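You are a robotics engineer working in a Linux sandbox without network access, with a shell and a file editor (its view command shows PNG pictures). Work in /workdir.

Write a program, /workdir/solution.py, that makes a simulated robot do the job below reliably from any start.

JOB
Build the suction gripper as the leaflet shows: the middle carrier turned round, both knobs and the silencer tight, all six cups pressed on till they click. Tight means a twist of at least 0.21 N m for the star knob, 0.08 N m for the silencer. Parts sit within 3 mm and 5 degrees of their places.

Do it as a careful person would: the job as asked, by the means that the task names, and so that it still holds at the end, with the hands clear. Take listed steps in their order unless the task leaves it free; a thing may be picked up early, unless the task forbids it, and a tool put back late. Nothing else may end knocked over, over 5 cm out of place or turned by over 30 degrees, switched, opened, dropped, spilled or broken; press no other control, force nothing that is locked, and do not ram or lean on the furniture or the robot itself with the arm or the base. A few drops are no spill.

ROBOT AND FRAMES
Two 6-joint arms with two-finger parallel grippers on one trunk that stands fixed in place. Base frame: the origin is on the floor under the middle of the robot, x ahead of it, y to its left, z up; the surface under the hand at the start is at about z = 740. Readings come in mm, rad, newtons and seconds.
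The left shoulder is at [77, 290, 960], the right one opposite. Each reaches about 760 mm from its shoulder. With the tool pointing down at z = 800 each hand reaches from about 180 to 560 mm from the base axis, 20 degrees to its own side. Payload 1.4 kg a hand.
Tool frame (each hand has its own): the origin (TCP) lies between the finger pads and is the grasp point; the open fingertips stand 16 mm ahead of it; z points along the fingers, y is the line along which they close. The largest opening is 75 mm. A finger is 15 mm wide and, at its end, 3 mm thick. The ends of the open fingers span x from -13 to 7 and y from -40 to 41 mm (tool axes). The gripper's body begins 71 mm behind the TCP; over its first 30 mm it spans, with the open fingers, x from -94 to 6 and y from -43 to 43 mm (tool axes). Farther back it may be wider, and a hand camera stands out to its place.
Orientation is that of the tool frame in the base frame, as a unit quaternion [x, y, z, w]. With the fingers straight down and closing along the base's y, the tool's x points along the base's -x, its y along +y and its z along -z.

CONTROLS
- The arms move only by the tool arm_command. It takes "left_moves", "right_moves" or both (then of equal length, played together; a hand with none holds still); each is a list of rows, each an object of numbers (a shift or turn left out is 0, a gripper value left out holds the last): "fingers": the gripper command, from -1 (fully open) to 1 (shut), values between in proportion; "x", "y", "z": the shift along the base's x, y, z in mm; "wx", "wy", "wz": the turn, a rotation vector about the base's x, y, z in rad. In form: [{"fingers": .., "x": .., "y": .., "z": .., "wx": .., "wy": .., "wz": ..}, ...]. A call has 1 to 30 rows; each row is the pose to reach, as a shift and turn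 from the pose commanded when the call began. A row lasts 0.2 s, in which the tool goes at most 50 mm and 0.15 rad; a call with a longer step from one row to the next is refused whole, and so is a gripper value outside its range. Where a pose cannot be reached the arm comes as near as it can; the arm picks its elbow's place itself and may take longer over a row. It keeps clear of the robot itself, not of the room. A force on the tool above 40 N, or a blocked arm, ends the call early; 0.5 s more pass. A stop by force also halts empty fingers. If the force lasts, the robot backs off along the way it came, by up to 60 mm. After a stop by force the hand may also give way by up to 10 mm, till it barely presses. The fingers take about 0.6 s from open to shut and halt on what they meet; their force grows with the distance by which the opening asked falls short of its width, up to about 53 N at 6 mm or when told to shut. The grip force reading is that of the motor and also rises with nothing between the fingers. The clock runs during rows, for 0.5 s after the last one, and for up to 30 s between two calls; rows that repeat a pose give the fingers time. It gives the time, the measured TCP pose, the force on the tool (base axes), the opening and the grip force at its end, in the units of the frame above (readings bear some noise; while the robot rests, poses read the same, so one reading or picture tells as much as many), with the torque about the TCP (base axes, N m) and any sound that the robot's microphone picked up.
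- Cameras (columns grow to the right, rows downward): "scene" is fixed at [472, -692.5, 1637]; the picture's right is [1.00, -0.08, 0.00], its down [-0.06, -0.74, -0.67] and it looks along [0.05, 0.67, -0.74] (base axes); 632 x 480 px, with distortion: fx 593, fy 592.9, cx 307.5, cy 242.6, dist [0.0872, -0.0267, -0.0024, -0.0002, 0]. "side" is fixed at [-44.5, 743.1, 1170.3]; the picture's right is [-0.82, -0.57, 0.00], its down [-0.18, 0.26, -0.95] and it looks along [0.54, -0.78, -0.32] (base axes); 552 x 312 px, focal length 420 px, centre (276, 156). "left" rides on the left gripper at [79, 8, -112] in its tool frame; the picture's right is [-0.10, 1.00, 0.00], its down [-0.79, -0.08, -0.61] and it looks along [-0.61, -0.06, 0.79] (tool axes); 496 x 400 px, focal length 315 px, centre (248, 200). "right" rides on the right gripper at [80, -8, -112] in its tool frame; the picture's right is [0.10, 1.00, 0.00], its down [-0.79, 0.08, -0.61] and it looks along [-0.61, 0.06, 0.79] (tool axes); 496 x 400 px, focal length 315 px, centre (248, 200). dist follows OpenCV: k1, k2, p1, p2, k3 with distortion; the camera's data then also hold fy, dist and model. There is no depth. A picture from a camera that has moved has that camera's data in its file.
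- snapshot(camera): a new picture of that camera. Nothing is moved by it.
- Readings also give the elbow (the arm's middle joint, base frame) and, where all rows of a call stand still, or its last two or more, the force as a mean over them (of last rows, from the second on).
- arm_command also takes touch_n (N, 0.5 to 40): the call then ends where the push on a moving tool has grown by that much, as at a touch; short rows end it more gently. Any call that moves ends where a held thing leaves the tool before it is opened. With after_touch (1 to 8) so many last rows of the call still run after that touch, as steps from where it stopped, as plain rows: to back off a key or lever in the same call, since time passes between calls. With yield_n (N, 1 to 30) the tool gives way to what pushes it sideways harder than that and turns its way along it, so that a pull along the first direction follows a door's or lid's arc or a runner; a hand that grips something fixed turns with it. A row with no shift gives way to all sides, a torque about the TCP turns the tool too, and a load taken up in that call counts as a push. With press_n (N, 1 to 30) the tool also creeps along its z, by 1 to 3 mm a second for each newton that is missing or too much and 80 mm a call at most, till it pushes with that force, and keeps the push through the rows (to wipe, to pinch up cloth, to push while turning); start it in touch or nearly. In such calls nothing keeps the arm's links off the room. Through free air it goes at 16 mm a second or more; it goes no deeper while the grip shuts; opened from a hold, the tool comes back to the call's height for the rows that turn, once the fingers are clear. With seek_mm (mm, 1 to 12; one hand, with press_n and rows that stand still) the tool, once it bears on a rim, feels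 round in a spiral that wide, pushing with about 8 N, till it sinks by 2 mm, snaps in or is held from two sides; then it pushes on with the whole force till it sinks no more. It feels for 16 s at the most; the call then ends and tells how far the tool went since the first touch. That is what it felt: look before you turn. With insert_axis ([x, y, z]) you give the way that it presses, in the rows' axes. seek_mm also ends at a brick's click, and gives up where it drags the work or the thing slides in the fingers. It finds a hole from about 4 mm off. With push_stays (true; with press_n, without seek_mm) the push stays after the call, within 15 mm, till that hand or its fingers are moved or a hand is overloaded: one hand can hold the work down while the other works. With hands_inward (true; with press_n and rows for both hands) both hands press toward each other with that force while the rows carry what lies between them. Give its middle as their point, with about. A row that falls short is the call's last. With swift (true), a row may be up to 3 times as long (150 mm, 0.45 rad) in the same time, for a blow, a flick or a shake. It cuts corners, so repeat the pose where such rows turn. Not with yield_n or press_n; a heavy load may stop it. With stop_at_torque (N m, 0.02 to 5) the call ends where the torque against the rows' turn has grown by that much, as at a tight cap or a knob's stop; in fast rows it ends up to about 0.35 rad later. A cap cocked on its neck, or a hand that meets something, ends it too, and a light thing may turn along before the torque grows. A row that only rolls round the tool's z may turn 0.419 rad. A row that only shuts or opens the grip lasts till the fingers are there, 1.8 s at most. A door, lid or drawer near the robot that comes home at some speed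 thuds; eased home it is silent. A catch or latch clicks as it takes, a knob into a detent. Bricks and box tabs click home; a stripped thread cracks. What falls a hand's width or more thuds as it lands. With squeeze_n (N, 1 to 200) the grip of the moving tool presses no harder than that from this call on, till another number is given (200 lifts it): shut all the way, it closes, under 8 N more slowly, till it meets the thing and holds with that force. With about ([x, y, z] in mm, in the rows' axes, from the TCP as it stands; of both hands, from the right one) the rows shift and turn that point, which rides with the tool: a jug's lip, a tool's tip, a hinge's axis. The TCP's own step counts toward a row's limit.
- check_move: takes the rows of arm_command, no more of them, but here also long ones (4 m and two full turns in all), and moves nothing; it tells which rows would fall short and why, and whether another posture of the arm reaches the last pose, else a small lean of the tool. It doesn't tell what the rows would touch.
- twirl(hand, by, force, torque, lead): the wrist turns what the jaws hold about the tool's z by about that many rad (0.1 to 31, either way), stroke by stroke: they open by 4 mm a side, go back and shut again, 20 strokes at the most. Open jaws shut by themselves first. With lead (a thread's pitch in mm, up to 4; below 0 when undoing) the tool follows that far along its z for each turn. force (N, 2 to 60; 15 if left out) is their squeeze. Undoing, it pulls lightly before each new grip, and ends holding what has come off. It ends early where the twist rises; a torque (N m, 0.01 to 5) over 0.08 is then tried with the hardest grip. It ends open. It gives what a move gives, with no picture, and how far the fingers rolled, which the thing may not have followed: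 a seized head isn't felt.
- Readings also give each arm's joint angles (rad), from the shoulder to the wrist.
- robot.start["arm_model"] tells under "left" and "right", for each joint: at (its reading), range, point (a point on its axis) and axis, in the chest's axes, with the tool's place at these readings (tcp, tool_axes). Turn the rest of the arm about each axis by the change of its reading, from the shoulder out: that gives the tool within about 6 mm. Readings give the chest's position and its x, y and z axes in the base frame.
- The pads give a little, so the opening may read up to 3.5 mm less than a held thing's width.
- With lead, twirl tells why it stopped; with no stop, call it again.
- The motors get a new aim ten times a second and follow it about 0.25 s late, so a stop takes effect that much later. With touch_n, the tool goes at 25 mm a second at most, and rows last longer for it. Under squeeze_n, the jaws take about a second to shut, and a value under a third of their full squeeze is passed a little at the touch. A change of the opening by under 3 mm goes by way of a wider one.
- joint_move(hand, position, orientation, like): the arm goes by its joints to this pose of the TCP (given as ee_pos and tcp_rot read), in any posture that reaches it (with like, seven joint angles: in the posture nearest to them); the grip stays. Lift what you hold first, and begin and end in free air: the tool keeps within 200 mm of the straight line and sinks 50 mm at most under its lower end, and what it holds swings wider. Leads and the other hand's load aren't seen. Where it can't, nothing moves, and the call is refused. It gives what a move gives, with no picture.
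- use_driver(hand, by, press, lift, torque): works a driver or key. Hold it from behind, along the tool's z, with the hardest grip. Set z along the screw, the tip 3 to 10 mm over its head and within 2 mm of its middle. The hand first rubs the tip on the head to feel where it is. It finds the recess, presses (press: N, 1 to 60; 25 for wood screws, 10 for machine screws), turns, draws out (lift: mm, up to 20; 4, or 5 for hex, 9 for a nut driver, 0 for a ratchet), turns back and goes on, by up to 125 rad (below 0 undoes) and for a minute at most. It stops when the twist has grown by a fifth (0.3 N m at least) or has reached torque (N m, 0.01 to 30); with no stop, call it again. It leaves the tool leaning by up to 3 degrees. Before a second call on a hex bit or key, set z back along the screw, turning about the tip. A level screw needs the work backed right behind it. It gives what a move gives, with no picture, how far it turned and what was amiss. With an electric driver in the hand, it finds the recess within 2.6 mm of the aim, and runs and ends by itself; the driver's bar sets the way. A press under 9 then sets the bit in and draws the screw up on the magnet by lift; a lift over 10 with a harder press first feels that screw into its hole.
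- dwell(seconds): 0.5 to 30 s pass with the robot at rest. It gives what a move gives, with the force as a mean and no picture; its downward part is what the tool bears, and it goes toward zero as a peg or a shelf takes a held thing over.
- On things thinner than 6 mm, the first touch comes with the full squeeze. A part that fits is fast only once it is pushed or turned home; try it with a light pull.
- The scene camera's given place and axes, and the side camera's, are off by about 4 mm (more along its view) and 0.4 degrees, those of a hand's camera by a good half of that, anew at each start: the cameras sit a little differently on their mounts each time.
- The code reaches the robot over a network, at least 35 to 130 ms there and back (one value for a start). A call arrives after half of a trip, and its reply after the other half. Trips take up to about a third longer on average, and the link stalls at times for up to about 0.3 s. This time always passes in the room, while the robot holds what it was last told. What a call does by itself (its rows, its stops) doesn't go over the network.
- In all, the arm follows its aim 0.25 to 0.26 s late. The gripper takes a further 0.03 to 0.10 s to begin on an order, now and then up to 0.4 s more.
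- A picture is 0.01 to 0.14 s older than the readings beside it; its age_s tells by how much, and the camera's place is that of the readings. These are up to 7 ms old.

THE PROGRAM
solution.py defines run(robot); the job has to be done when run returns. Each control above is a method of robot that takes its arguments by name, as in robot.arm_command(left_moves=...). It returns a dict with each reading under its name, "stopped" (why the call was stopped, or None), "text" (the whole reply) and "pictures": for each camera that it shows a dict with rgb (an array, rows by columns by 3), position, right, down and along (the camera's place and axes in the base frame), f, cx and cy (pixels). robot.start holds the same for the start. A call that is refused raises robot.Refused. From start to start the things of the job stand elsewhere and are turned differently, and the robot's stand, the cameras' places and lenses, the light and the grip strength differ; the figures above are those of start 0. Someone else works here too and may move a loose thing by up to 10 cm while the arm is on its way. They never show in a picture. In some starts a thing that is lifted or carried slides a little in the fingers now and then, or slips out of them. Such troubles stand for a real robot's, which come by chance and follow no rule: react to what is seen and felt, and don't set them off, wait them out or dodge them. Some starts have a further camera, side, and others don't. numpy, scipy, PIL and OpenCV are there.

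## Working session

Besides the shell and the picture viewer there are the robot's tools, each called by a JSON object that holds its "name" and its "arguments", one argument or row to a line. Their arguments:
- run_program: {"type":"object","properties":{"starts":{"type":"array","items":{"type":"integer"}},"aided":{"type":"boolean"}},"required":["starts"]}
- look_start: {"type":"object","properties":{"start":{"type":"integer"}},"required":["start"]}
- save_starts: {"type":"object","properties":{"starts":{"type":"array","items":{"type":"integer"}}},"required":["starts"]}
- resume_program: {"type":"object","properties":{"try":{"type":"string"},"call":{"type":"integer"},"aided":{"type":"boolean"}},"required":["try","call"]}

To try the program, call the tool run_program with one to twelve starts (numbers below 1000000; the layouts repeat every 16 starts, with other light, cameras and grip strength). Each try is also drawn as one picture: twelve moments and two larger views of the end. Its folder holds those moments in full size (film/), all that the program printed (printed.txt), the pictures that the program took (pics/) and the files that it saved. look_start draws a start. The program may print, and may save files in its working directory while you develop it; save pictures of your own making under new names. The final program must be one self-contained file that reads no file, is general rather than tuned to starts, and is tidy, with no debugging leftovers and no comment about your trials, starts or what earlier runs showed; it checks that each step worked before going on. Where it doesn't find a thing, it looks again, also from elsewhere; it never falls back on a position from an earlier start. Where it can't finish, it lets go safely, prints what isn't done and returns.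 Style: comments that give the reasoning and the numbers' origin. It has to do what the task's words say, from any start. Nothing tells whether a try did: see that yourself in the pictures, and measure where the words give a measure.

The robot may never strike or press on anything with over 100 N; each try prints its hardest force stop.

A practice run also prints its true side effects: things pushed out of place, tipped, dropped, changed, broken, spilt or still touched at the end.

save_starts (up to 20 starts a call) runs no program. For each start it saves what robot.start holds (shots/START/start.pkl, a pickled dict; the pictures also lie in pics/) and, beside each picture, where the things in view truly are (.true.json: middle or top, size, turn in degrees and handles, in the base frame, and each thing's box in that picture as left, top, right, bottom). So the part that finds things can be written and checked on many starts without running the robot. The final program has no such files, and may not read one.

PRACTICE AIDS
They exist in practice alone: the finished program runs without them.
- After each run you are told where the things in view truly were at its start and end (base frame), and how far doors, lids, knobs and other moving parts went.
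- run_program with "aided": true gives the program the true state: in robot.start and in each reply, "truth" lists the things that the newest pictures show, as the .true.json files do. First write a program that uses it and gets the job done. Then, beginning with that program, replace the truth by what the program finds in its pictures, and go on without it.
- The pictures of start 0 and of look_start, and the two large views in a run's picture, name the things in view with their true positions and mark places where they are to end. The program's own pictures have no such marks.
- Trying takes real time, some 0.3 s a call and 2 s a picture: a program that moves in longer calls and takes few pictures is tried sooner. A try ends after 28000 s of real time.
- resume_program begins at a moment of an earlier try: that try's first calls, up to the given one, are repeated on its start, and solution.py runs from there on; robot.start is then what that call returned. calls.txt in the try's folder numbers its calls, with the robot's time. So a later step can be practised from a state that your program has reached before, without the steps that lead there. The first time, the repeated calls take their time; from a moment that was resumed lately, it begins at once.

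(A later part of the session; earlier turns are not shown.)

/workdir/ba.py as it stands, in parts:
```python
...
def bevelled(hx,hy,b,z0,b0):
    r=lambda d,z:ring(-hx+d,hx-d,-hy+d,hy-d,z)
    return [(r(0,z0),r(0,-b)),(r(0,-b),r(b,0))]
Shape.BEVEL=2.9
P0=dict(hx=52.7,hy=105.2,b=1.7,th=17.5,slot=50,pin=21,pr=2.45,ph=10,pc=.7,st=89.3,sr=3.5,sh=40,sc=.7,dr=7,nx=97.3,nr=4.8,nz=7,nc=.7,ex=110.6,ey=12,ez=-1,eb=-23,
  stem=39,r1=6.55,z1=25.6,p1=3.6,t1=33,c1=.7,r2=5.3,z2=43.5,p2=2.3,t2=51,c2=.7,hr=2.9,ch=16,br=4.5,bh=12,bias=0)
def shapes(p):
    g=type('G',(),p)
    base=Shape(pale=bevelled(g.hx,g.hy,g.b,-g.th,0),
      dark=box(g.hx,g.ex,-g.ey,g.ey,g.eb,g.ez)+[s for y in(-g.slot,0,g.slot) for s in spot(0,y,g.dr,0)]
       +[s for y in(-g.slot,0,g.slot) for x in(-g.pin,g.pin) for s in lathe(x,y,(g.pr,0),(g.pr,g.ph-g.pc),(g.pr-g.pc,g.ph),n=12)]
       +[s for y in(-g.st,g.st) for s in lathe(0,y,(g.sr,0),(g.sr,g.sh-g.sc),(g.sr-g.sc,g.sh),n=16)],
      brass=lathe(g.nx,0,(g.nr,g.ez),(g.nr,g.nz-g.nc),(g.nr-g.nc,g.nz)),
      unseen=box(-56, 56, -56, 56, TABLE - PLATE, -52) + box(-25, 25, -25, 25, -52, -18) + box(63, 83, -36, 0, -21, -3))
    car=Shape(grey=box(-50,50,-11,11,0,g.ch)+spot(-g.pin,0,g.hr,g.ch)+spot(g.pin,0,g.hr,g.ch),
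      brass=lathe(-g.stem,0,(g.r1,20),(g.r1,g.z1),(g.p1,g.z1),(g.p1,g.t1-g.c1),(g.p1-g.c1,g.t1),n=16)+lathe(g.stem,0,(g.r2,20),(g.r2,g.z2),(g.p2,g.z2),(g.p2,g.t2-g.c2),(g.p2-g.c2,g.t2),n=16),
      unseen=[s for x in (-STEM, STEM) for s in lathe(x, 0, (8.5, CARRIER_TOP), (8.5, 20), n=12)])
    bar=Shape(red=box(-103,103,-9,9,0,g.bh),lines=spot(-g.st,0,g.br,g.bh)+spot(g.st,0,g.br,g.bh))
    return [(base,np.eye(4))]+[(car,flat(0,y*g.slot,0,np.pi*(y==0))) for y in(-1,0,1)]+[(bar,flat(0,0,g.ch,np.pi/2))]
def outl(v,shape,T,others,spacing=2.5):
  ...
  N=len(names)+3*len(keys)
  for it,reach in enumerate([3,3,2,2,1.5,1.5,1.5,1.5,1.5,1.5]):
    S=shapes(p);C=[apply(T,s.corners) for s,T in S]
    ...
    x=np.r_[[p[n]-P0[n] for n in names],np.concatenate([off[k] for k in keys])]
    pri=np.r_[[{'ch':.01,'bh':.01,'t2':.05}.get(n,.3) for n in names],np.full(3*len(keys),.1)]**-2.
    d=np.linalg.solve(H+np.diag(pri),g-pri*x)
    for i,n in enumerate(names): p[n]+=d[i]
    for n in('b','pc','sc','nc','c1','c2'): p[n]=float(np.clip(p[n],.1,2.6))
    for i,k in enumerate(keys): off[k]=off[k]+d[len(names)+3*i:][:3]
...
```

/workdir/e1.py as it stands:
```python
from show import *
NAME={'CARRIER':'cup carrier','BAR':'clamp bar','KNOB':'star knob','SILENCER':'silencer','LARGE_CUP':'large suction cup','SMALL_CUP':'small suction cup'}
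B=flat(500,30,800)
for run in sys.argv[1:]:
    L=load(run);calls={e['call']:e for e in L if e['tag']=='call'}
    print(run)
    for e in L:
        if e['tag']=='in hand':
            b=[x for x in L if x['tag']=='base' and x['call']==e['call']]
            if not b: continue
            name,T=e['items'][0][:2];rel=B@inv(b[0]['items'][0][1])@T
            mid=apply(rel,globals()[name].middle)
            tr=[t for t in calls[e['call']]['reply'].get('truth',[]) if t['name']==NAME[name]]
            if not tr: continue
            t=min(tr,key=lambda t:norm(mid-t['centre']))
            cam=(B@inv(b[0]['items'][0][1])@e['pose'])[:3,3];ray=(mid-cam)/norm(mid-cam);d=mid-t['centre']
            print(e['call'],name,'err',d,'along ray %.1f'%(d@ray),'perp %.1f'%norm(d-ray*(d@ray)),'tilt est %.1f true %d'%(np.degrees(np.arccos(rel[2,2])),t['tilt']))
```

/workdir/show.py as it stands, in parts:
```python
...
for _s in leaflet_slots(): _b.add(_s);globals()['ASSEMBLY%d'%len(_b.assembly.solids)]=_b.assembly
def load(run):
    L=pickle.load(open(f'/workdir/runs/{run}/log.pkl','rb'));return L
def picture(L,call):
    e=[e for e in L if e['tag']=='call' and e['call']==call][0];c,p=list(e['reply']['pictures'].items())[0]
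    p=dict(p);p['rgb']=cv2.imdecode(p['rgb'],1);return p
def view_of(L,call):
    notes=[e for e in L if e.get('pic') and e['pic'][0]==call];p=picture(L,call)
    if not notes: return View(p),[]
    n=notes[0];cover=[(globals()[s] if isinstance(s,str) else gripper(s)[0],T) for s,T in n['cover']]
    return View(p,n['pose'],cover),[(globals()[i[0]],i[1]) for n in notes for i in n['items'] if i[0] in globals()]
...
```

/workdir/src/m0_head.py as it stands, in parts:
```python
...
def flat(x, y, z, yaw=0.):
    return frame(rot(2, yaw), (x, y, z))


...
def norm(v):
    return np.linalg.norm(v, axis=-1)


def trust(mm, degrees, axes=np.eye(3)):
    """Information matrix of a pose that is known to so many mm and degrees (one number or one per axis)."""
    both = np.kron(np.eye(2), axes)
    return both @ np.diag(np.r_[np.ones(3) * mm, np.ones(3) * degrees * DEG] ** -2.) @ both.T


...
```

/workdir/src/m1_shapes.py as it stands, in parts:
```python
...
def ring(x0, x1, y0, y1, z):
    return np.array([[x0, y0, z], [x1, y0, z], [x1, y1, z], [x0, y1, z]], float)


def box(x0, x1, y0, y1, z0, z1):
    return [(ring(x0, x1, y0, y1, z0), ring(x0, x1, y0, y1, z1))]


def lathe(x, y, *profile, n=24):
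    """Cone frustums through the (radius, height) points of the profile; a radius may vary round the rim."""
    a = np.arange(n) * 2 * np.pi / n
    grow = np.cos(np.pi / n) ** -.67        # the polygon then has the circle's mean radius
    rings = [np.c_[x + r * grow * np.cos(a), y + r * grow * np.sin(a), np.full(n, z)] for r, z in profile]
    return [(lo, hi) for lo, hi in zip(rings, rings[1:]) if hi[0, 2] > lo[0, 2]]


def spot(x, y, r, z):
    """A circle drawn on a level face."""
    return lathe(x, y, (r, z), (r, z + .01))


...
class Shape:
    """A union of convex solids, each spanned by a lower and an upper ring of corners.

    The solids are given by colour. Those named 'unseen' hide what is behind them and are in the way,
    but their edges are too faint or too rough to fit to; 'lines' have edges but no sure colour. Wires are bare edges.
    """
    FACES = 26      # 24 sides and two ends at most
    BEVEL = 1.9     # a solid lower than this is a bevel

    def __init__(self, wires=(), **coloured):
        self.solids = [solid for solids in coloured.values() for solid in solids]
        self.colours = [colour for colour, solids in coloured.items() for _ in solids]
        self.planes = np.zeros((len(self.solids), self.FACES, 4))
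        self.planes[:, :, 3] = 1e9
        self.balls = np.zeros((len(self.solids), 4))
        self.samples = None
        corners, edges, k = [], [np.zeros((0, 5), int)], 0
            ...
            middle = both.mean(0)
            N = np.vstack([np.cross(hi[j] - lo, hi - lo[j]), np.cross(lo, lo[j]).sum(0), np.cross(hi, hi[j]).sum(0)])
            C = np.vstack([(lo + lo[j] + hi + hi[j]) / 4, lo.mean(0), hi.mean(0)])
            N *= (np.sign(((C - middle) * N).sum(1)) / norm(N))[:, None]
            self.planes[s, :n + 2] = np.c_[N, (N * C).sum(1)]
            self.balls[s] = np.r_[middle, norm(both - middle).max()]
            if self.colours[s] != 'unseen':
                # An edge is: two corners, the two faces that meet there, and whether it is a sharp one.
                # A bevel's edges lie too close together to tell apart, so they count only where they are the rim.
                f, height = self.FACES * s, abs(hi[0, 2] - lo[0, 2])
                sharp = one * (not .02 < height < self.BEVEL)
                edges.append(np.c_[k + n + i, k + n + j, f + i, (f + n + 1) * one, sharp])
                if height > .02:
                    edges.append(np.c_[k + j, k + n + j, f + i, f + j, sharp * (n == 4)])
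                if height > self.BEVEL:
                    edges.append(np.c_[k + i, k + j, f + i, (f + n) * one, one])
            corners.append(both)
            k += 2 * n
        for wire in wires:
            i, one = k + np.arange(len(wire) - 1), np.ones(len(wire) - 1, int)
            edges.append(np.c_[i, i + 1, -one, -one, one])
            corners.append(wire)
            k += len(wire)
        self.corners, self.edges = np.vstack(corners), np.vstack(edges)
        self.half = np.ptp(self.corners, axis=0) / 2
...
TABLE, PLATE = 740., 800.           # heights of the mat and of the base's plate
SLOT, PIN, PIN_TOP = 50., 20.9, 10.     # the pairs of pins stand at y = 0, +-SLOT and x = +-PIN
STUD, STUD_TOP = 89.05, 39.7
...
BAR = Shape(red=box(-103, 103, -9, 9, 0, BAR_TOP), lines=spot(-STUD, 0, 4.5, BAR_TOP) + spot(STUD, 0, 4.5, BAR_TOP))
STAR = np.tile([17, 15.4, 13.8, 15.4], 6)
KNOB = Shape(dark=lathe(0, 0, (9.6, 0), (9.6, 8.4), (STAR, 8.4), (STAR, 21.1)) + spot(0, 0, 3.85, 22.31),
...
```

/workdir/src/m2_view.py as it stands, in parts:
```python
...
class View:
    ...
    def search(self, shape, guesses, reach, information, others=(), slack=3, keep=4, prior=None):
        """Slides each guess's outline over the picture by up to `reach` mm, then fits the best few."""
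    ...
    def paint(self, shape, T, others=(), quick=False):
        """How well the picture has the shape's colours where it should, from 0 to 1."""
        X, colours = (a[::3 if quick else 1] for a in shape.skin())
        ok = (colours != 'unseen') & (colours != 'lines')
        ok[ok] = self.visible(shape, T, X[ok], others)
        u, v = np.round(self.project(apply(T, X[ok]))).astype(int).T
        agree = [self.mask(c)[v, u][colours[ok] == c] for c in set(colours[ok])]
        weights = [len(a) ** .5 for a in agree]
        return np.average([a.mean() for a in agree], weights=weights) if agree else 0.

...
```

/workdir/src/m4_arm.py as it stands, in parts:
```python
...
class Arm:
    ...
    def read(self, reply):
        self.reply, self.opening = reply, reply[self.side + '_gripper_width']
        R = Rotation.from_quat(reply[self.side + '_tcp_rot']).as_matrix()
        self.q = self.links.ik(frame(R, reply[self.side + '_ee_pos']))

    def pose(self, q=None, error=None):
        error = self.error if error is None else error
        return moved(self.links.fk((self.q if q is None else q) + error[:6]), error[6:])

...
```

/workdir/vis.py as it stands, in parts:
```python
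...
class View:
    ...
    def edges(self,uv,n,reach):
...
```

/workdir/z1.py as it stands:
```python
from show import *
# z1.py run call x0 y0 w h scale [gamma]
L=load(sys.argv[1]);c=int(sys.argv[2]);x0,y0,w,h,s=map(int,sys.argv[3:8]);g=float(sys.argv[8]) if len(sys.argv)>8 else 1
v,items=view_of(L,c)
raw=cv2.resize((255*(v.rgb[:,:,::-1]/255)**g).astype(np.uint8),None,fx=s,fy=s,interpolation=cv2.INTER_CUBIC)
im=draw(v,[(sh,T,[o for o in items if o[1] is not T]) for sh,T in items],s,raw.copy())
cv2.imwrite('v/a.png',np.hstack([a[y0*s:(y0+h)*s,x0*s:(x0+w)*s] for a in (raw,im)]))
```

View /workdir/v/a.png

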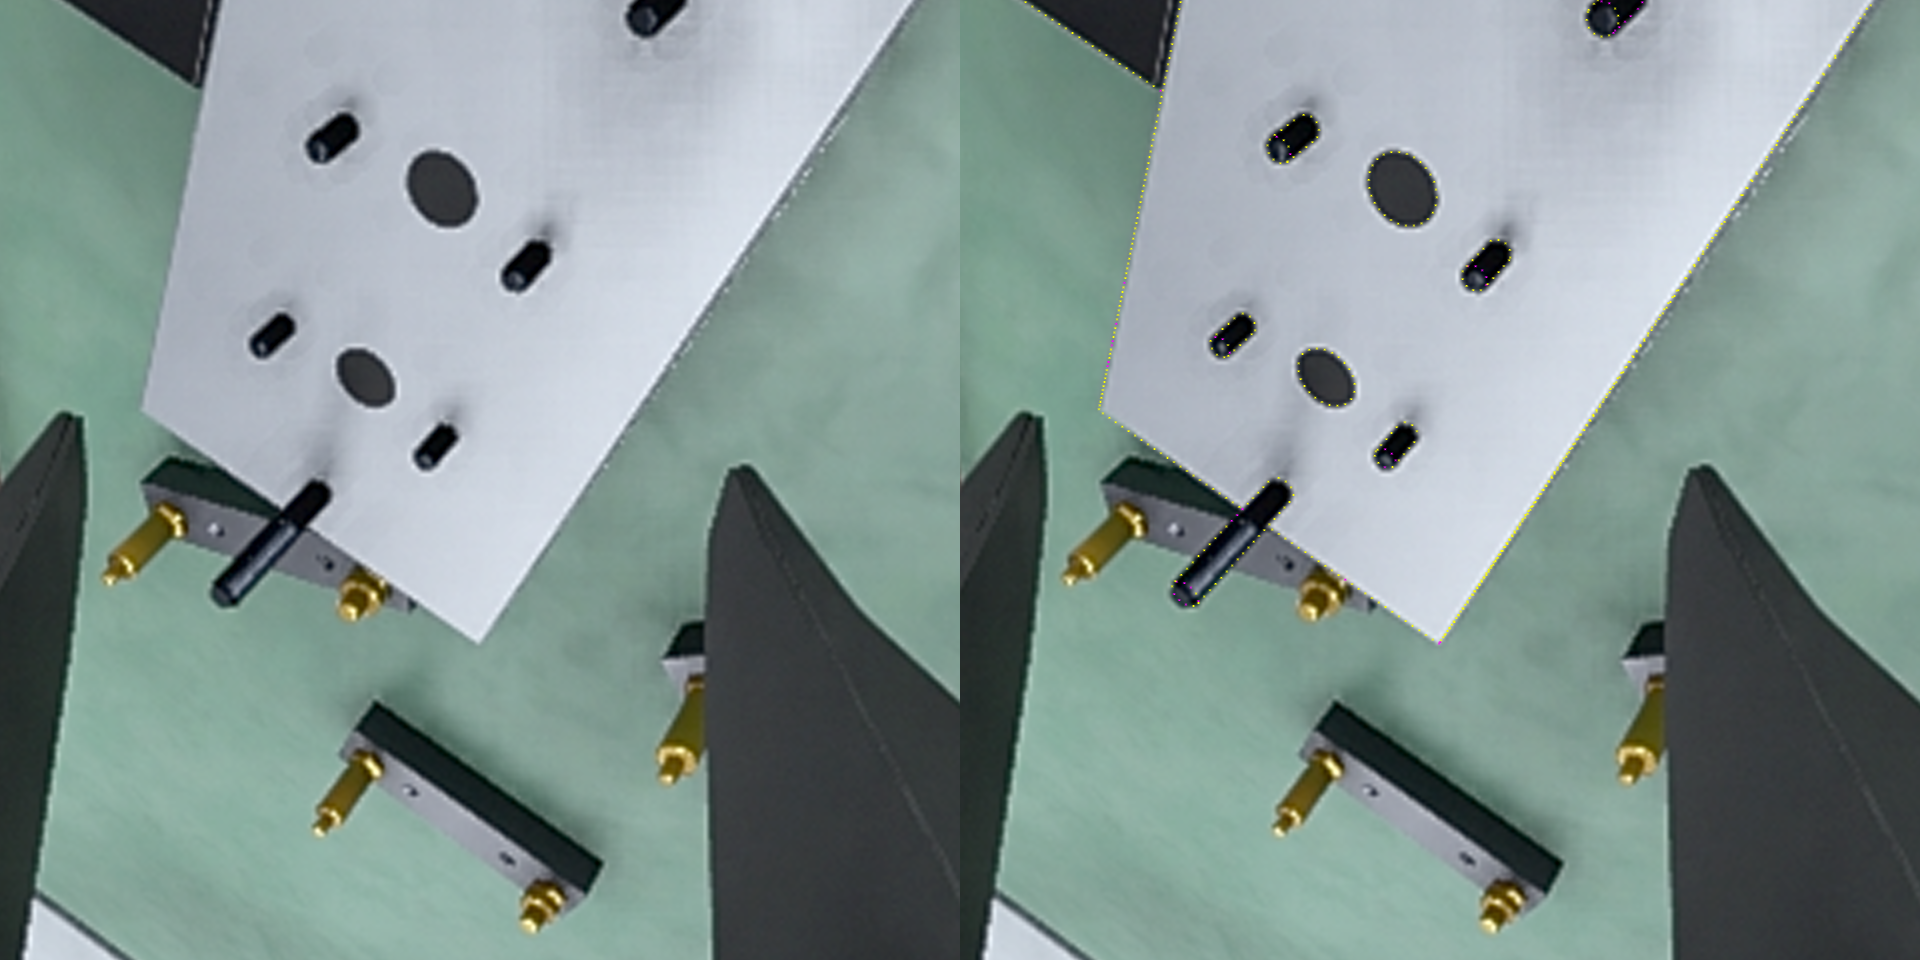

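```bash
cd /workdir; export OMP_NUM_THREADS=1; python3 - <<'E'
s=open('ba.py').read()
s=s.replace("return [(r(0,z0),r(0,-b)),(r(0,-b),r(b,0))]","return [(r(0,z0),r(0,-b0)),(r(0,-b0),r(b,0))]").replace("g.b,-g.th,0)","g.b,-g.th,g.bz)")
s=s.replace("P0=dict(hx=52.7,hy=105.2,b=1.7,th=17.5,slot=50,","P0=dict(hx=53,hy=105.9,b=2.4,bz=2.4,th=17.3,slot=50.5,").replace("ph=10,","ph=10.7,").replace("st=89.3","st=90").replace("sh=40,","sh=40.8,").replace("nx=97.3","nx=98").replace("ex=110.6","ex=111.4").replace("ez=-1,eb=-23","ez=-1.6,eb=-24").replace("br=4.5","br=5")
s=s.replace("np.clip(p[n],.1,2.6)","np.clip(p[n],.1,3.6)").replace("'c2'): p[n]","'c2','bz'): p[n]").replace("Shape.BEVEL=2.9","Shape.BEVEL=3.7").replace("'t2':.05}","'t2':.05,'bias':.003}")
open('ba.py','w').write(s)
E
time python3 ba.py 007_start0 007_start2 008_start0 008_start2 008_start9 | tail -11 | cut -c1-420;  python3 z1.py 008_start9 38 20 10 120 120 8 .7
```

```text
7 0.637 hx=52.46 hy=105.73 b=1.39 bz=3.60 th=18.40 slot=50.62 pin=21.00 pr=2.59 ph=10.83 pc=1.07 st=90.20 sr=3.58 sh=40.92 sc=1.14 dr=7.09 nx=97.53 nr=4.56 nz=7.45 nc=1.04 ex=110.89 ey=12.01 ez=-1.02 eb=-23.28 stem=39.00 r1=6.75 z1=25.67 p1=3.52 t1=32.95 c1=0.36 r2=5.15 z2=43.55 p2=2.32 t2=51.01 c2=0.31 hr=3.09 ch=15.98 br=5.46 bh=11.99 bias=-0.01
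8 0.639 hx=52.40 hy=105.66 b=1.32 bz=3.60 th=18.50 slot=50.62 pin=21.00 pr=2.60 ph=10.82 pc=1.07 st=90.20 sr=3.58 sh=40.92 sc=1.14 dr=7.09 nx=97.53 nr=4.56 nz=7.46 nc=1.03 ex=110.91 ey=12.01 ez=-1.01 eb=-23.28 stem=38.99 r1=6.76 z1=25.66 p1=3.51 t1=32.94 c1=0.36 r2=5.15 z2=43.53 p2=2.32 t2=51.01 c2=0.34 hr=3.09 ch=15.98 br=5.46 bh=11.99 bias=-0.01
9 0.642 hx=52.36 hy=105.59 b=1.25 bz=3.60 th=18.58 slot=50.62 pin=21.00 pr=2.60 ph=10.82 pc=1.06 st=90.20 sr=3.58 sh=40.93 sc=1.15 dr=7.09 nx=97.53 nr=4.56 nz=7.48 nc=1.05 ex=110.93 ey=12.01 ez=-1.00 eb=-23.27 stem=38.99 r1=6.76 z1=25.66 p1=3.51 t1=32.92 c1=0.35 r2=5.14 z2=43.51 p2=2.32 t2=51.02 c2=0.36 hr=3.09 ch=15.98 br=5.45 bh=11.99 bias=-0.01
('008_start0', 1) ['0.01', '0.21', '0.02']
('008_start0', 2) ['0.17', '0.11', '-0.16']
('008_start0', 3) ['-0.07', '-0.11', '-0.10']
('008_start2', 1) ['-0.23', '0.02', '-0.05']
('008_start9', 1) ['-0.35', '0.27', '0.27']
('008_start9', 2) ['-0.34', '-0.07', '0.05']
('008_start9', 3) ['-0.28', '-0.02', '0.37']
('008_start9', 4) ['-0.27', '-0.45', '0.05']
real	1m11.092s
user	1m1.794s
sys	0m2.031s
```

View /workdir/v/a.png

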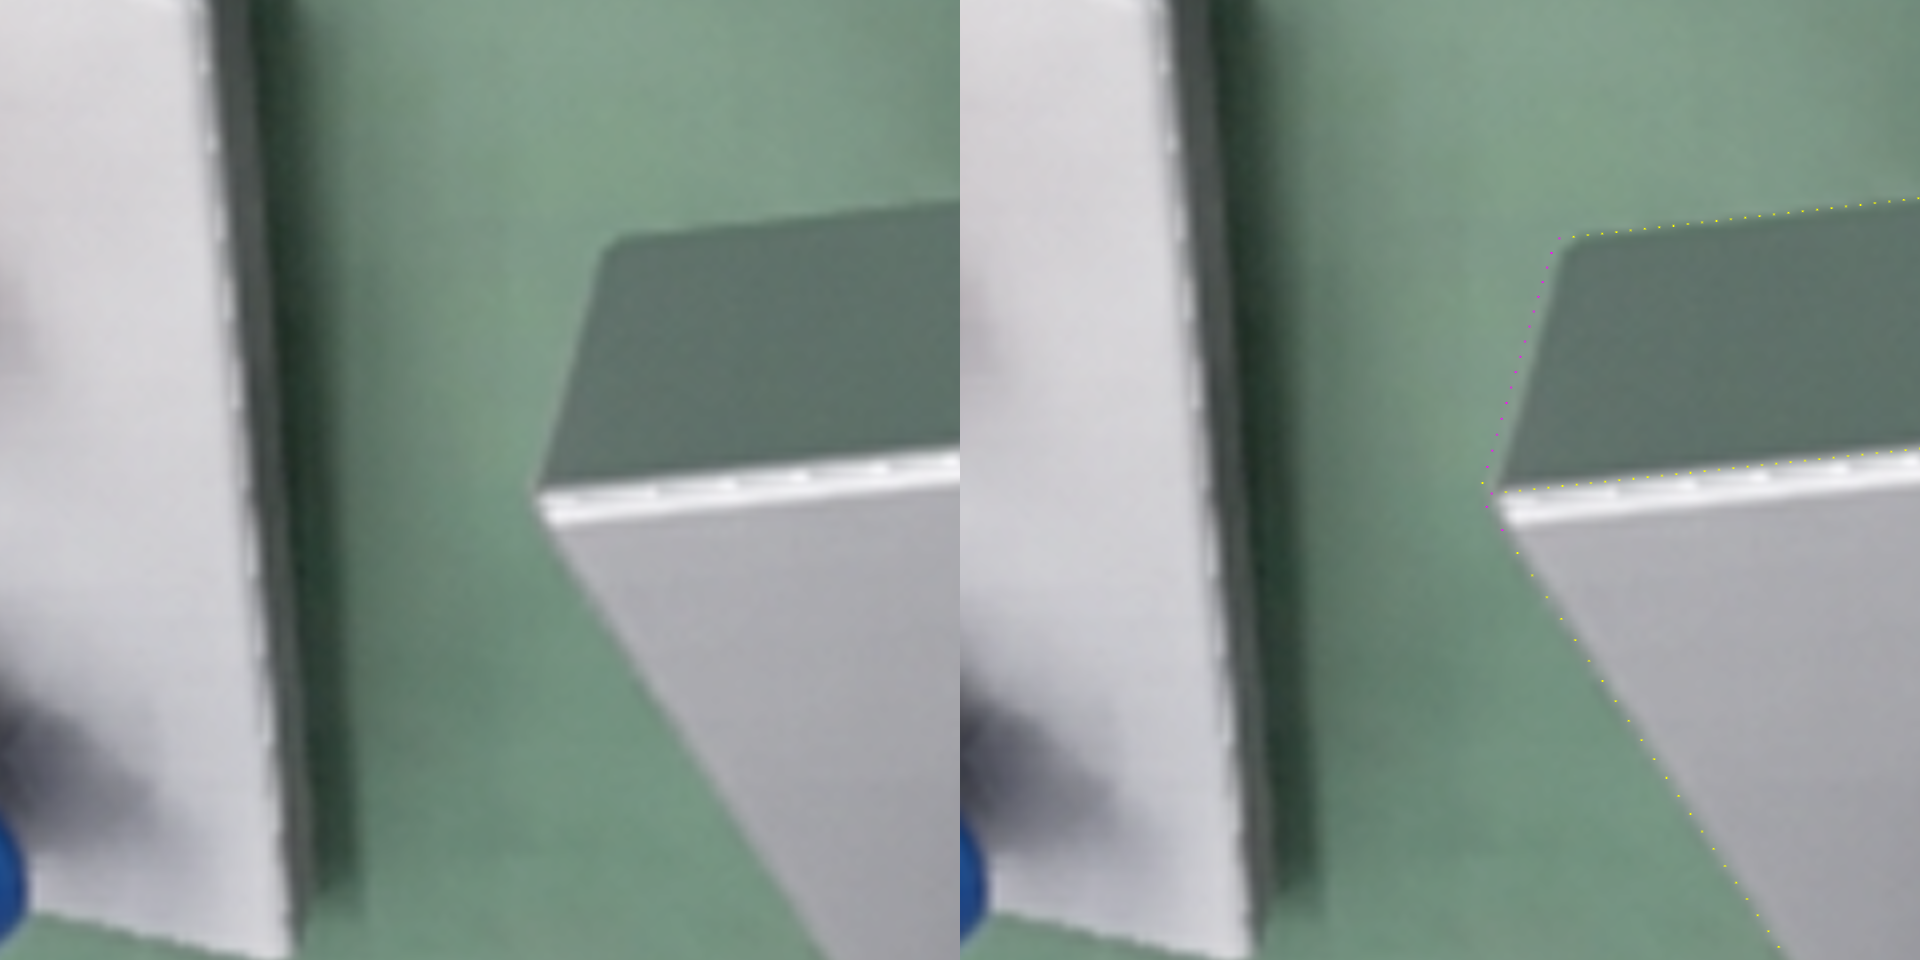

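```bash
cd /workdir; export OMP_NUM_THREADS=1; python3 - <<'E'
s=open('ba.py').read()
s=s.replace("base=Shape(pale=bevelled(g.hx,g.hy,g.b,-g.th,g.bz),","base=Shape(pale=[(lo+[g.ox,0,0],hi+[g.ox,0,0]) for lo,hi in bevelled(g.hx,g.hy,g.b,-g.th,g.bz)],")
s=s.replace("P0=dict(hx=53,hy=105.9,b=2.4,bz=2.4,th=17.3,slot=50.5,","P0=dict(ox=0,lift=0,hx=52.6,hy=105.7,b=1.5,bz=2.4,th=18,slot=50.6,")
s=s.replace("flat(0,y*g.slot,0,np.pi*(y==0))","flat(0,y*g.slot,g.lift,np.pi*(y==0))").replace("flat(0,0,g.ch,np.pi/2)","flat(0,0,g.ch+g.lift,np.pi/2)").replace("[3,3,2,2,1.5,1.5,1.5,1.5,1.5,1.5]","[3,2,2,2,2,2]+[1.5]*14")
open('ba.py','w').write(s)
E
time python3 ba.py 007_start0 007_start2 008_start0 008_start2 008_start9 | awk 'NR%4==1||NR>21' | cut -c1-440
```

```text
114
3 0.632 ox=0.00 lift=-0.26 hx=52.49 hy=105.84 b=1.52 bz=3.55 th=18.34 slot=50.63 pin=20.99 pr=2.58 ph=10.80 pc=1.03 st=90.19 sr=3.57 sh=40.86 sc=1.08 dr=7.08 nx=97.55 nr=4.54 nz=7.40 nc=1.05 ex=110.82 ey=12.02 ez=-1.15 eb=-23.36 stem=39.04 r1=6.70 z1=25.69 p1=3.56 t1=32.91 c1=0.21 r2=5.22 z2=43.68 p2=2.32 t2=51.01 c2=0.22 hr=3.03 ch=16.01 br=5.47 bh=11.99 bias=-0.00
7 0.647 ox=-0.20 lift=-0.15 hx=52.11 hy=105.33 b=0.95 bz=3.60 th=18.70 slot=50.64 pin=21.00 pr=2.60 ph=10.79 pc=1.05 st=90.22 sr=3.58 sh=40.96 sc=1.21 dr=7.09 nx=97.45 nr=4.55 nz=7.42 nc=1.07 ex=110.81 ey=12.01 ez=-1.07 eb=-23.38 stem=38.98 r1=6.76 z1=25.70 p1=3.52 t1=32.95 c1=0.32 r2=5.17 z2=43.58 p2=2.32 t2=51.01 c2=0.33 hr=3.08 ch=16.00 br=5.45 bh=11.99 bias=-0.01
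11 0.594 ox=-0.28 lift=-0.14 hx=51.79 hy=104.95 b=0.55 bz=3.60 th=19.12 slot=50.65 pin=20.99 pr=2.60 ph=10.79 pc=1.06 st=90.23 sr=3.58 sh=40.96 sc=1.20 dr=7.09 nx=97.46 nr=4.59 nz=7.40 nc=1.03 ex=110.87 ey=12.01 ez=-1.06 eb=-23.40 stem=38.97 r1=6.77 z1=25.69 p1=3.50 t1=32.97 c1=0.35 r2=5.15 z2=43.55 p2=2.32 t2=51.02 c2=0.32 hr=3.09 ch=16.00 br=5.44 bh=11.99 bias=-0.01
15 0.590 ox=-0.27 lift=-0.14 hx=51.60 hy=104.72 b=0.30 bz=3.60 th=19.44 slot=50.65 pin=21.00 pr=2.60 ph=10.80 pc=1.07 st=90.23 sr=3.58 sh=40.97 sc=1.21 dr=7.09 nx=97.54 nr=4.59 nz=7.41 nc=1.01 ex=110.97 ey=12.01 ez=-1.02 eb=-23.38 stem=38.98 r1=6.77 z1=25.68 p1=3.50 t1=32.97 c1=0.36 r2=5.14 z2=43.53 p2=2.31 t2=51.01 c2=0.32 hr=3.08 ch=16.00 br=5.45 bh=11.99 bias=-0.00
19 0.590 ox=-0.14 lift=-0.21 hx=51.42 hy=104.55 b=0.18 bz=3.60 th=19.85 slot=50.62 pin=21.03 pr=2.60 ph=10.81 pc=1.08 st=90.19 sr=3.58 sh=40.98 sc=1.26 dr=7.09 nx=97.77 nr=4.60 nz=7.37 nc=0.99 ex=111.23 ey=12.03 ez=-1.09 eb=-23.44 stem=39.00 r1=6.77 z1=25.68 p1=3.51 t1=32.97 c1=0.37 r2=5.14 z2=43.50 p2=2.31 t2=51.01 c2=0.33 hr=3.07 ch=16.00 br=5.44 bh=11.99 bias=-0.00
('008_start0', 1) ['0.21', '0.17', '-0.04']
('008_start0', 2) ['0.32', '0.07', '-0.28']
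('008_start0', 3) ['-0.19', '-0.14', '-0.04']
('008_start2', 1) ['-0.08', '-0.10', '-0.02']
('008_start9', 1) ['-0.18', '0.19', '0.27']
('008_start9', 2) ['-0.21', '-0.13', '0.10']
('008_start9', 3) ['-0.23', '-0.03', '0.45']
('008_start9', 4) ['-0.23', '-0.27', '-0.02']
real	1m55.122s
user	1m45.669s
sys	0m2.064s
```

```bash
cd /workdir; export OMP_NUM_THREADS=1; python3 - <<'E'
s=open('ba.py').read()
s=s.replace("base=Shape(pale=[(lo+[g.ox,0,0],hi+[g.ox,0,0]) for lo,hi in bevelled(g.hx,g.hy,g.b,-g.th,g.bz)],","base=Shape(pale=box(-g.hx+g.ox,g.hx+g.ox,-g.hy,g.hy,-g.th,-g.bz),")
s=s.replace("hx=52.6,hy=105.7,b=1.5,bz=2.4","hx=52.2,hy=105.2,b=1.5,bz=1").replace("[3,2,2,2,2,2]+[1.5]*14","[3,2,2,2,2,2]+[1.5]*6").replace("'t2':.05,","'t2':.05,'lift':.001,")
open('ba2.py','w').write(s)
E
time python3 ba2.py 007_start0 007_start2 008_start0 008_start2 008_start9 | awk 'NR%4==1||NR>12' | cut -c1-440
```

```text
114
3 0.587 ox=-0.49 lift=-0.00 hx=52.90 hy=105.50 b=1.50 bz=1.57 th=16.47 slot=50.60 pin=20.97 pr=2.57 ph=10.43 pc=0.57 st=90.10 sr=3.55 sh=40.82 sc=0.77 dr=7.05 nx=98.32 nr=4.60 nz=6.28 nc=0.57 ex=111.68 ey=12.09 ez=-2.05 eb=-24.54 stem=39.08 r1=6.65 z1=25.70 p1=3.55 t1=32.83 c1=0.10 r2=5.20 z2=43.76 p2=2.31 t2=51.00 c2=0.10 hr=3.05 ch=15.95 br=5.47 bh=11.99 bias=-0.00
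7 0.603 ox=-0.64 lift=-0.00 hx=52.89 hy=105.33 b=1.50 bz=1.44 th=16.27 slot=50.58 pin=20.96 pr=2.59 ph=10.50 pc=0.73 st=90.07 sr=3.57 sh=40.87 sc=0.93 dr=7.05 nx=98.15 nr=4.60 nz=6.47 nc=0.74 ex=111.56 ey=12.07 ez=-1.96 eb=-24.50 stem=38.99 r1=6.69 z1=25.73 p1=3.50 t1=32.92 c1=0.22 r2=5.15 z2=43.72 p2=2.31 t2=51.01 c2=0.10 hr=3.09 ch=15.95 br=5.45 bh=11.99 bias=-0.01
11 0.610 ox=-0.68 lift=-0.00 hx=52.89 hy=105.29 b=1.50 bz=1.40 th=16.22 slot=50.57 pin=20.95 pr=2.59 ph=10.57 pc=0.83 st=90.06 sr=3.57 sh=40.87 sc=0.97 dr=7.05 nx=98.02 nr=4.62 nz=6.58 nc=0.76 ex=111.46 ey=12.05 ez=-1.84 eb=-24.40 stem=38.96 r1=6.71 z1=25.73 p1=3.49 t1=32.93 c1=0.26 r2=5.13 z2=43.67 p2=2.30 t2=51.01 c2=0.10 hr=3.09 ch=15.95 br=5.45 bh=11.99 bias=-0.01
('008_start0', 1) ['-0.24', '0.19', '0.24']
('008_start0', 2) ['-0.20', '0.01', '0.05']
('008_start0', 3) ['-0.50', '-0.17', '-0.07']
('008_start2', 1) ['-0.17', '0.07', '0.19']
('008_start9', 1) ['-0.28', '0.44', '0.39']
('008_start9', 2) ['-0.16', '0.09', '0.09']
('008_start9', 3) ['-0.30', '0.09', '0.50']
('008_start9', 4) ['-0.30', '-0.37', '0.13']
real	1m13.471s
user	0m59.384s
sys	0m2.187s
```

```bash
cd /workdir; export OMP_NUM_THREADS=1; python3 - <<'E'
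s=open('src/m1_shapes.py').read()
a=s.index("                # A bevel's edges lie");b=s.index("            corners.append(both)")
s=s[:a]+"""                f, sharp = self.FACES * s, one * (self.colours[s] != 'bevel')
                edges.append(np.c_[k + n + i, k + n + j, f + i, (f + n + 1) * one, sharp])
                if norm(hi[0] - lo[0]) > .02:
                    edges.append(np.c_[k + j, k + n + j, f + i, f + j, sharp * (n == 4)])
                    edges.append(np.c_[k + i, k + j, f + i, (f + n) * one, one][sharp > 0])
"""+s[b:]
s=s.replace("    BEVEL = 1.9     # a solid lower than this is a bevel\n","")
s=s.replace("""    but their edges are too faint or too rough to fit to; 'lines' have edges but no sure colour. Wires are bare edges.
""","""    but their edges are too faint or too rough to fit to; 'lines' have edges but no sure colour; a 'bevel' is
    rounded, so only its rim shows. Wires are bare edges.
""")
a=s.index("SLOT, PIN, PIN_TOP =");b=s.index("STAR = np.tile")
s=s[:a]+"""SLOT, PIN, PIN_TOP = 50.6, 21., 10.8    # the pairs of pins stand at y = 0, +-SLOT and x = +-PIN
STUD, STUD_TOP = 90.2, 40.9
NIPPLE, NIPPLE_TOP = 97.5, 7.4
CARRIER_TOP, STEM = 16., 39.        # the tall stem stands at x = STEM, the short one opposite
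BAR_TOP, BOARD_TOP = 12., 10.

POSTS = ([(x, y, 2.6, PIN_TOP) for y in (-SLOT, 0, SLOT) for x in (-PIN, PIN)]
         + [(0, y, 3.6, STUD_TOP) for y in (-STUD, STUD)])
BASE = Shape(
    pale=box(-52.3, 52.3, -105.5, 105.5, -18.6, -3.6),
    dark=box(52.3, 110.9, -12, 12, -23.3, -1) + [s for y in (-SLOT, 0, SLOT) for s in spot(0, y, 7.1, 0)]
    + [s for x, y, r, top in POSTS for s in lathe(x, y, (r, 0), (r, top - 1.1), n=12)],
    brass=lathe(NIPPLE, 0, (4.55, -1), (4.55, NIPPLE_TOP - 1)),
    bevel=[(ring(-52.3, 52.3, -105.5, 105.5, -3.6), ring(-51.15, 51.15, -104.35, 104.35, 0))]
    + [s for x, y, r, top in POSTS + [(NIPPLE, 0, 4.55, NIPPLE_TOP)] for s in lathe(x, y, (r, top - 1.1), (r - 1.1, top), n=12)],
    unseen=box(-56, 56, -56, 56, TABLE - PLATE, -52) + box(-25, 25, -25, 25, -52, -18) + box(63, 83, -36, 0, -21, -3))
CARRIER = Shape(
    grey=box(-50, 50, -11, 11, 0, CARRIER_TOP) + spot(-PIN, 0, 3.1, CARRIER_TOP) + spot(PIN, 0, 3.1, CARRIER_TOP),
    brass=lathe(-STEM, 0, (6.75, 20), (6.75, 25.7), (3.5, 25.7), (3.5, 32.8), n=16)
    + lathe(STEM, 0, (5.15, 20), (5.15, 43.5), (2.3, 43.5), (2.3, 50.8), n=16),
    unseen=[s for x in (-STEM, STEM) for s in lathe(x, 0, (8.5, CARRIER_TOP), (8.5, 20), n=12)])
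BAR = Shape(red=box(-103, 103, -9, 9, 0, BAR_TOP), lines=spot(-STUD, 0, 5.45, BAR_TOP) + spot(STUD, 0, 5.45, BAR_TOP))
"""+s[b:]
open('src/m1_shapes.py','w').write(s)
s=open('src/m2_view.py').read()
s=s.replace("ok = (colours != 'unseen') & (colours != 'lines')","ok = ~np.isin(colours, ('unseen', 'lines', 'bevel'))")
open('src/m2_view.py','w').write(s)
s=open('show.py').read()
s=s.replace("def load(run):","for _o,_n in zip((26,35,44,47),[k for k in globals() if k.startswith('ASSEMBLY')]): globals()['OLD%d'%_o]=globals()[_n]\ndef load(run):")
s=s.replace("pickle.load(open(f'/workdir/runs/{run}/log.pkl','rb'));return L","""pickle.load(open(f'/workdir/runs/{run}/log.pkl','rb'))
    if run[:3]<='008':
        for e in L:
            if 'items' in e: e['items']=[((i[0] or '').replace('ASSEMBLY','OLD'),)+i[1:] for i in e['items']]
    return L""")
open('show.py','w').write(s)
s=open('e1.py').read()
s=s.replace("name,T=e['items'][0][:2];rel=B@inv(b[0]['items'][0][1])@T","""name,T=e['items'][0][:2];v,items=view_of(L,e['call']);bs,Bf=b[0]['items'][0][:2]
            if REFIT:
                fb=v.search(globals()[bs],[Bf],6.,trust(3,.5),[(globals()[name],T)],slack=1);Bf=fb.pose
                across=v.pose[:3,0];axes=np.c_[np.cross(across,T[:3,2]),across,T[:3,2]]
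                T=v.search(globals()[name],[T],6.,trust(3,1.5),slack=1).pose
            rel=B@inv(Bf)@T""").replace("B@inv(b[0]['items'][0][1])@e['pose']","B@inv(Bf)@e['pose']").replace("B=flat(500,30,800)","B=flat(500,30,800);REFIT=os.environ.get('REFIT')")
s=s.replace("t['tilt']))","t['tilt']),'%.2f'%fb.share if REFIT else '')")
open('e1.py','w').write(s)
E
REFIT=1 python3 e1.py 008_start0 008_start2 008_start9 | awk 'NR%2==1'; python3 show.py 008_start9 175 182
```

```text
008_start0
42 CARRIER err [ 0.8  0.3 -0.5] along ray 0.9 perp 0.3 tilt est 0.4 true 1 0.79
79 CARRIER err [ 0.1  0.3 -0.2] along ray 0.2 perp 0.4 tilt est 1.2 true 1 0.73
90 CARRIER err [ 0.1 -0.3 -0.7] along ray 0.4 perp 0.6 tilt est 0.7 true 1 0.71
114 CARRIER err [ 0.3  0.3 -0.7] along ray 0.7 perp 0.4 tilt est 0.3 true 0 0.81
127 CARRIER err [-0.2 -0.2 -0.2] along ray 0.1 perp 0.3 tilt est 0.1 true 0 0.79
147 CARRIER err [-0.5  0.5 -0.6] along ray 0.1 perp 0.9 tilt est 0.7 true 0 0.79
170 BAR err [ 0.4 -1.3 -2.7] along ray 2.7 perp 1.5 tilt est 0.6 true 1 0.68
182 BAR err [-0.5 -0.8 -1.3] along ray 1.4 perp 0.7 tilt est 1.4 true 1 0.64
36 CARRIER err [ 0.6 -0.3 -0.7] along ray 0.8 perp 0.4 tilt est 1.0 true 1 0.77
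50 CARRIER err [ 0.3 -0.1 -0.7] along ray 0.5 perp 0.5 tilt est 0.6 true 1 0.78
65 CARRIER err [ 0.5 -0.4  0.2] along ray 0.4 perp 0.5 tilt est 0.8 true 1 0.77
78 CARRIER err [ 0.2 -0.2 -0.3] along ray 0.3 perp 0.3 tilt est 0.7 true 1 0.77
96 CARRIER err [-0.7  0.5 -0.3] along ray -0.5 perp 0.7 tilt est 0.3 true 1 0.80
111 CARRIER err [ 0.3  0.2 -0.2] along ray 0.3 perp 0.2 tilt est 0.6 true 1 0.77
129 CARRIER err [ 0.3  0.2 -0.6] along ray 0.5 perp 0.5 tilt est 0.8 true 1 0.66
138 CARRIER err [ 0.7  0.5 -0.5] along ray 0.8 perp 0.6 tilt est 1.1 true 1 0.65
151 CARRIER err [-0.7  0.4 -0.3] along ray -0.5 perp 0.7 tilt est 0.2 true 0 0.64
36 CARRIER err [0.2 0.2 0.4] along ray -0.0 perp 0.5 tilt est 1.3 true 1 0.79
47 CARRIER err [-0.6  0.3 -0.3] along ray -0.4 perp 0.6 tilt est 0.2 true 1 0.81
77 CARRIER err [ 0.5  0.7 -0.5] along ray 0.6 perp 0.7 tilt est 0.6 true 0 0.76
94 CARRIER err [ 0.9  0.8 -0.2] along ray 0.9 perp 0.9 tilt est 0.9 true 1 0.78
103 CARRIER err [ 0.5  0.3 -0.7] along ray 0.7 perp 0.5 tilt est 0.9 true 1 0.76
121 CARRIER err [ 0.5  1.  -0.6] along ray 0.6 perp 1.1 tilt est 0.8 true 1 0.77
140 CARRIER err [ 0.8  0.7 -0.5] along ray 1.0 perp 0.7 tilt est 0.4 true 0 0.78
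156 CARRIER err [ 0.6  0.2 -0.3] along ray 0.6 perp 0.3 tilt est 1.0 true 1 0.77
175 BAR err [ 0.3 -0.9 -1.1] along ray 1.3 perp 0.6 tilt est 2.4 true 9 0.73
182 BAR err [ 0.7  7.5 -1.3] along ray -5.8 perp 5.0 tilt est 0.6 true 8 0.66
198 KNOB err [ 2.8  1.1 -2. ] along ray 3.5 perp 0.7 tilt est 0.7 true 3 0.75
```

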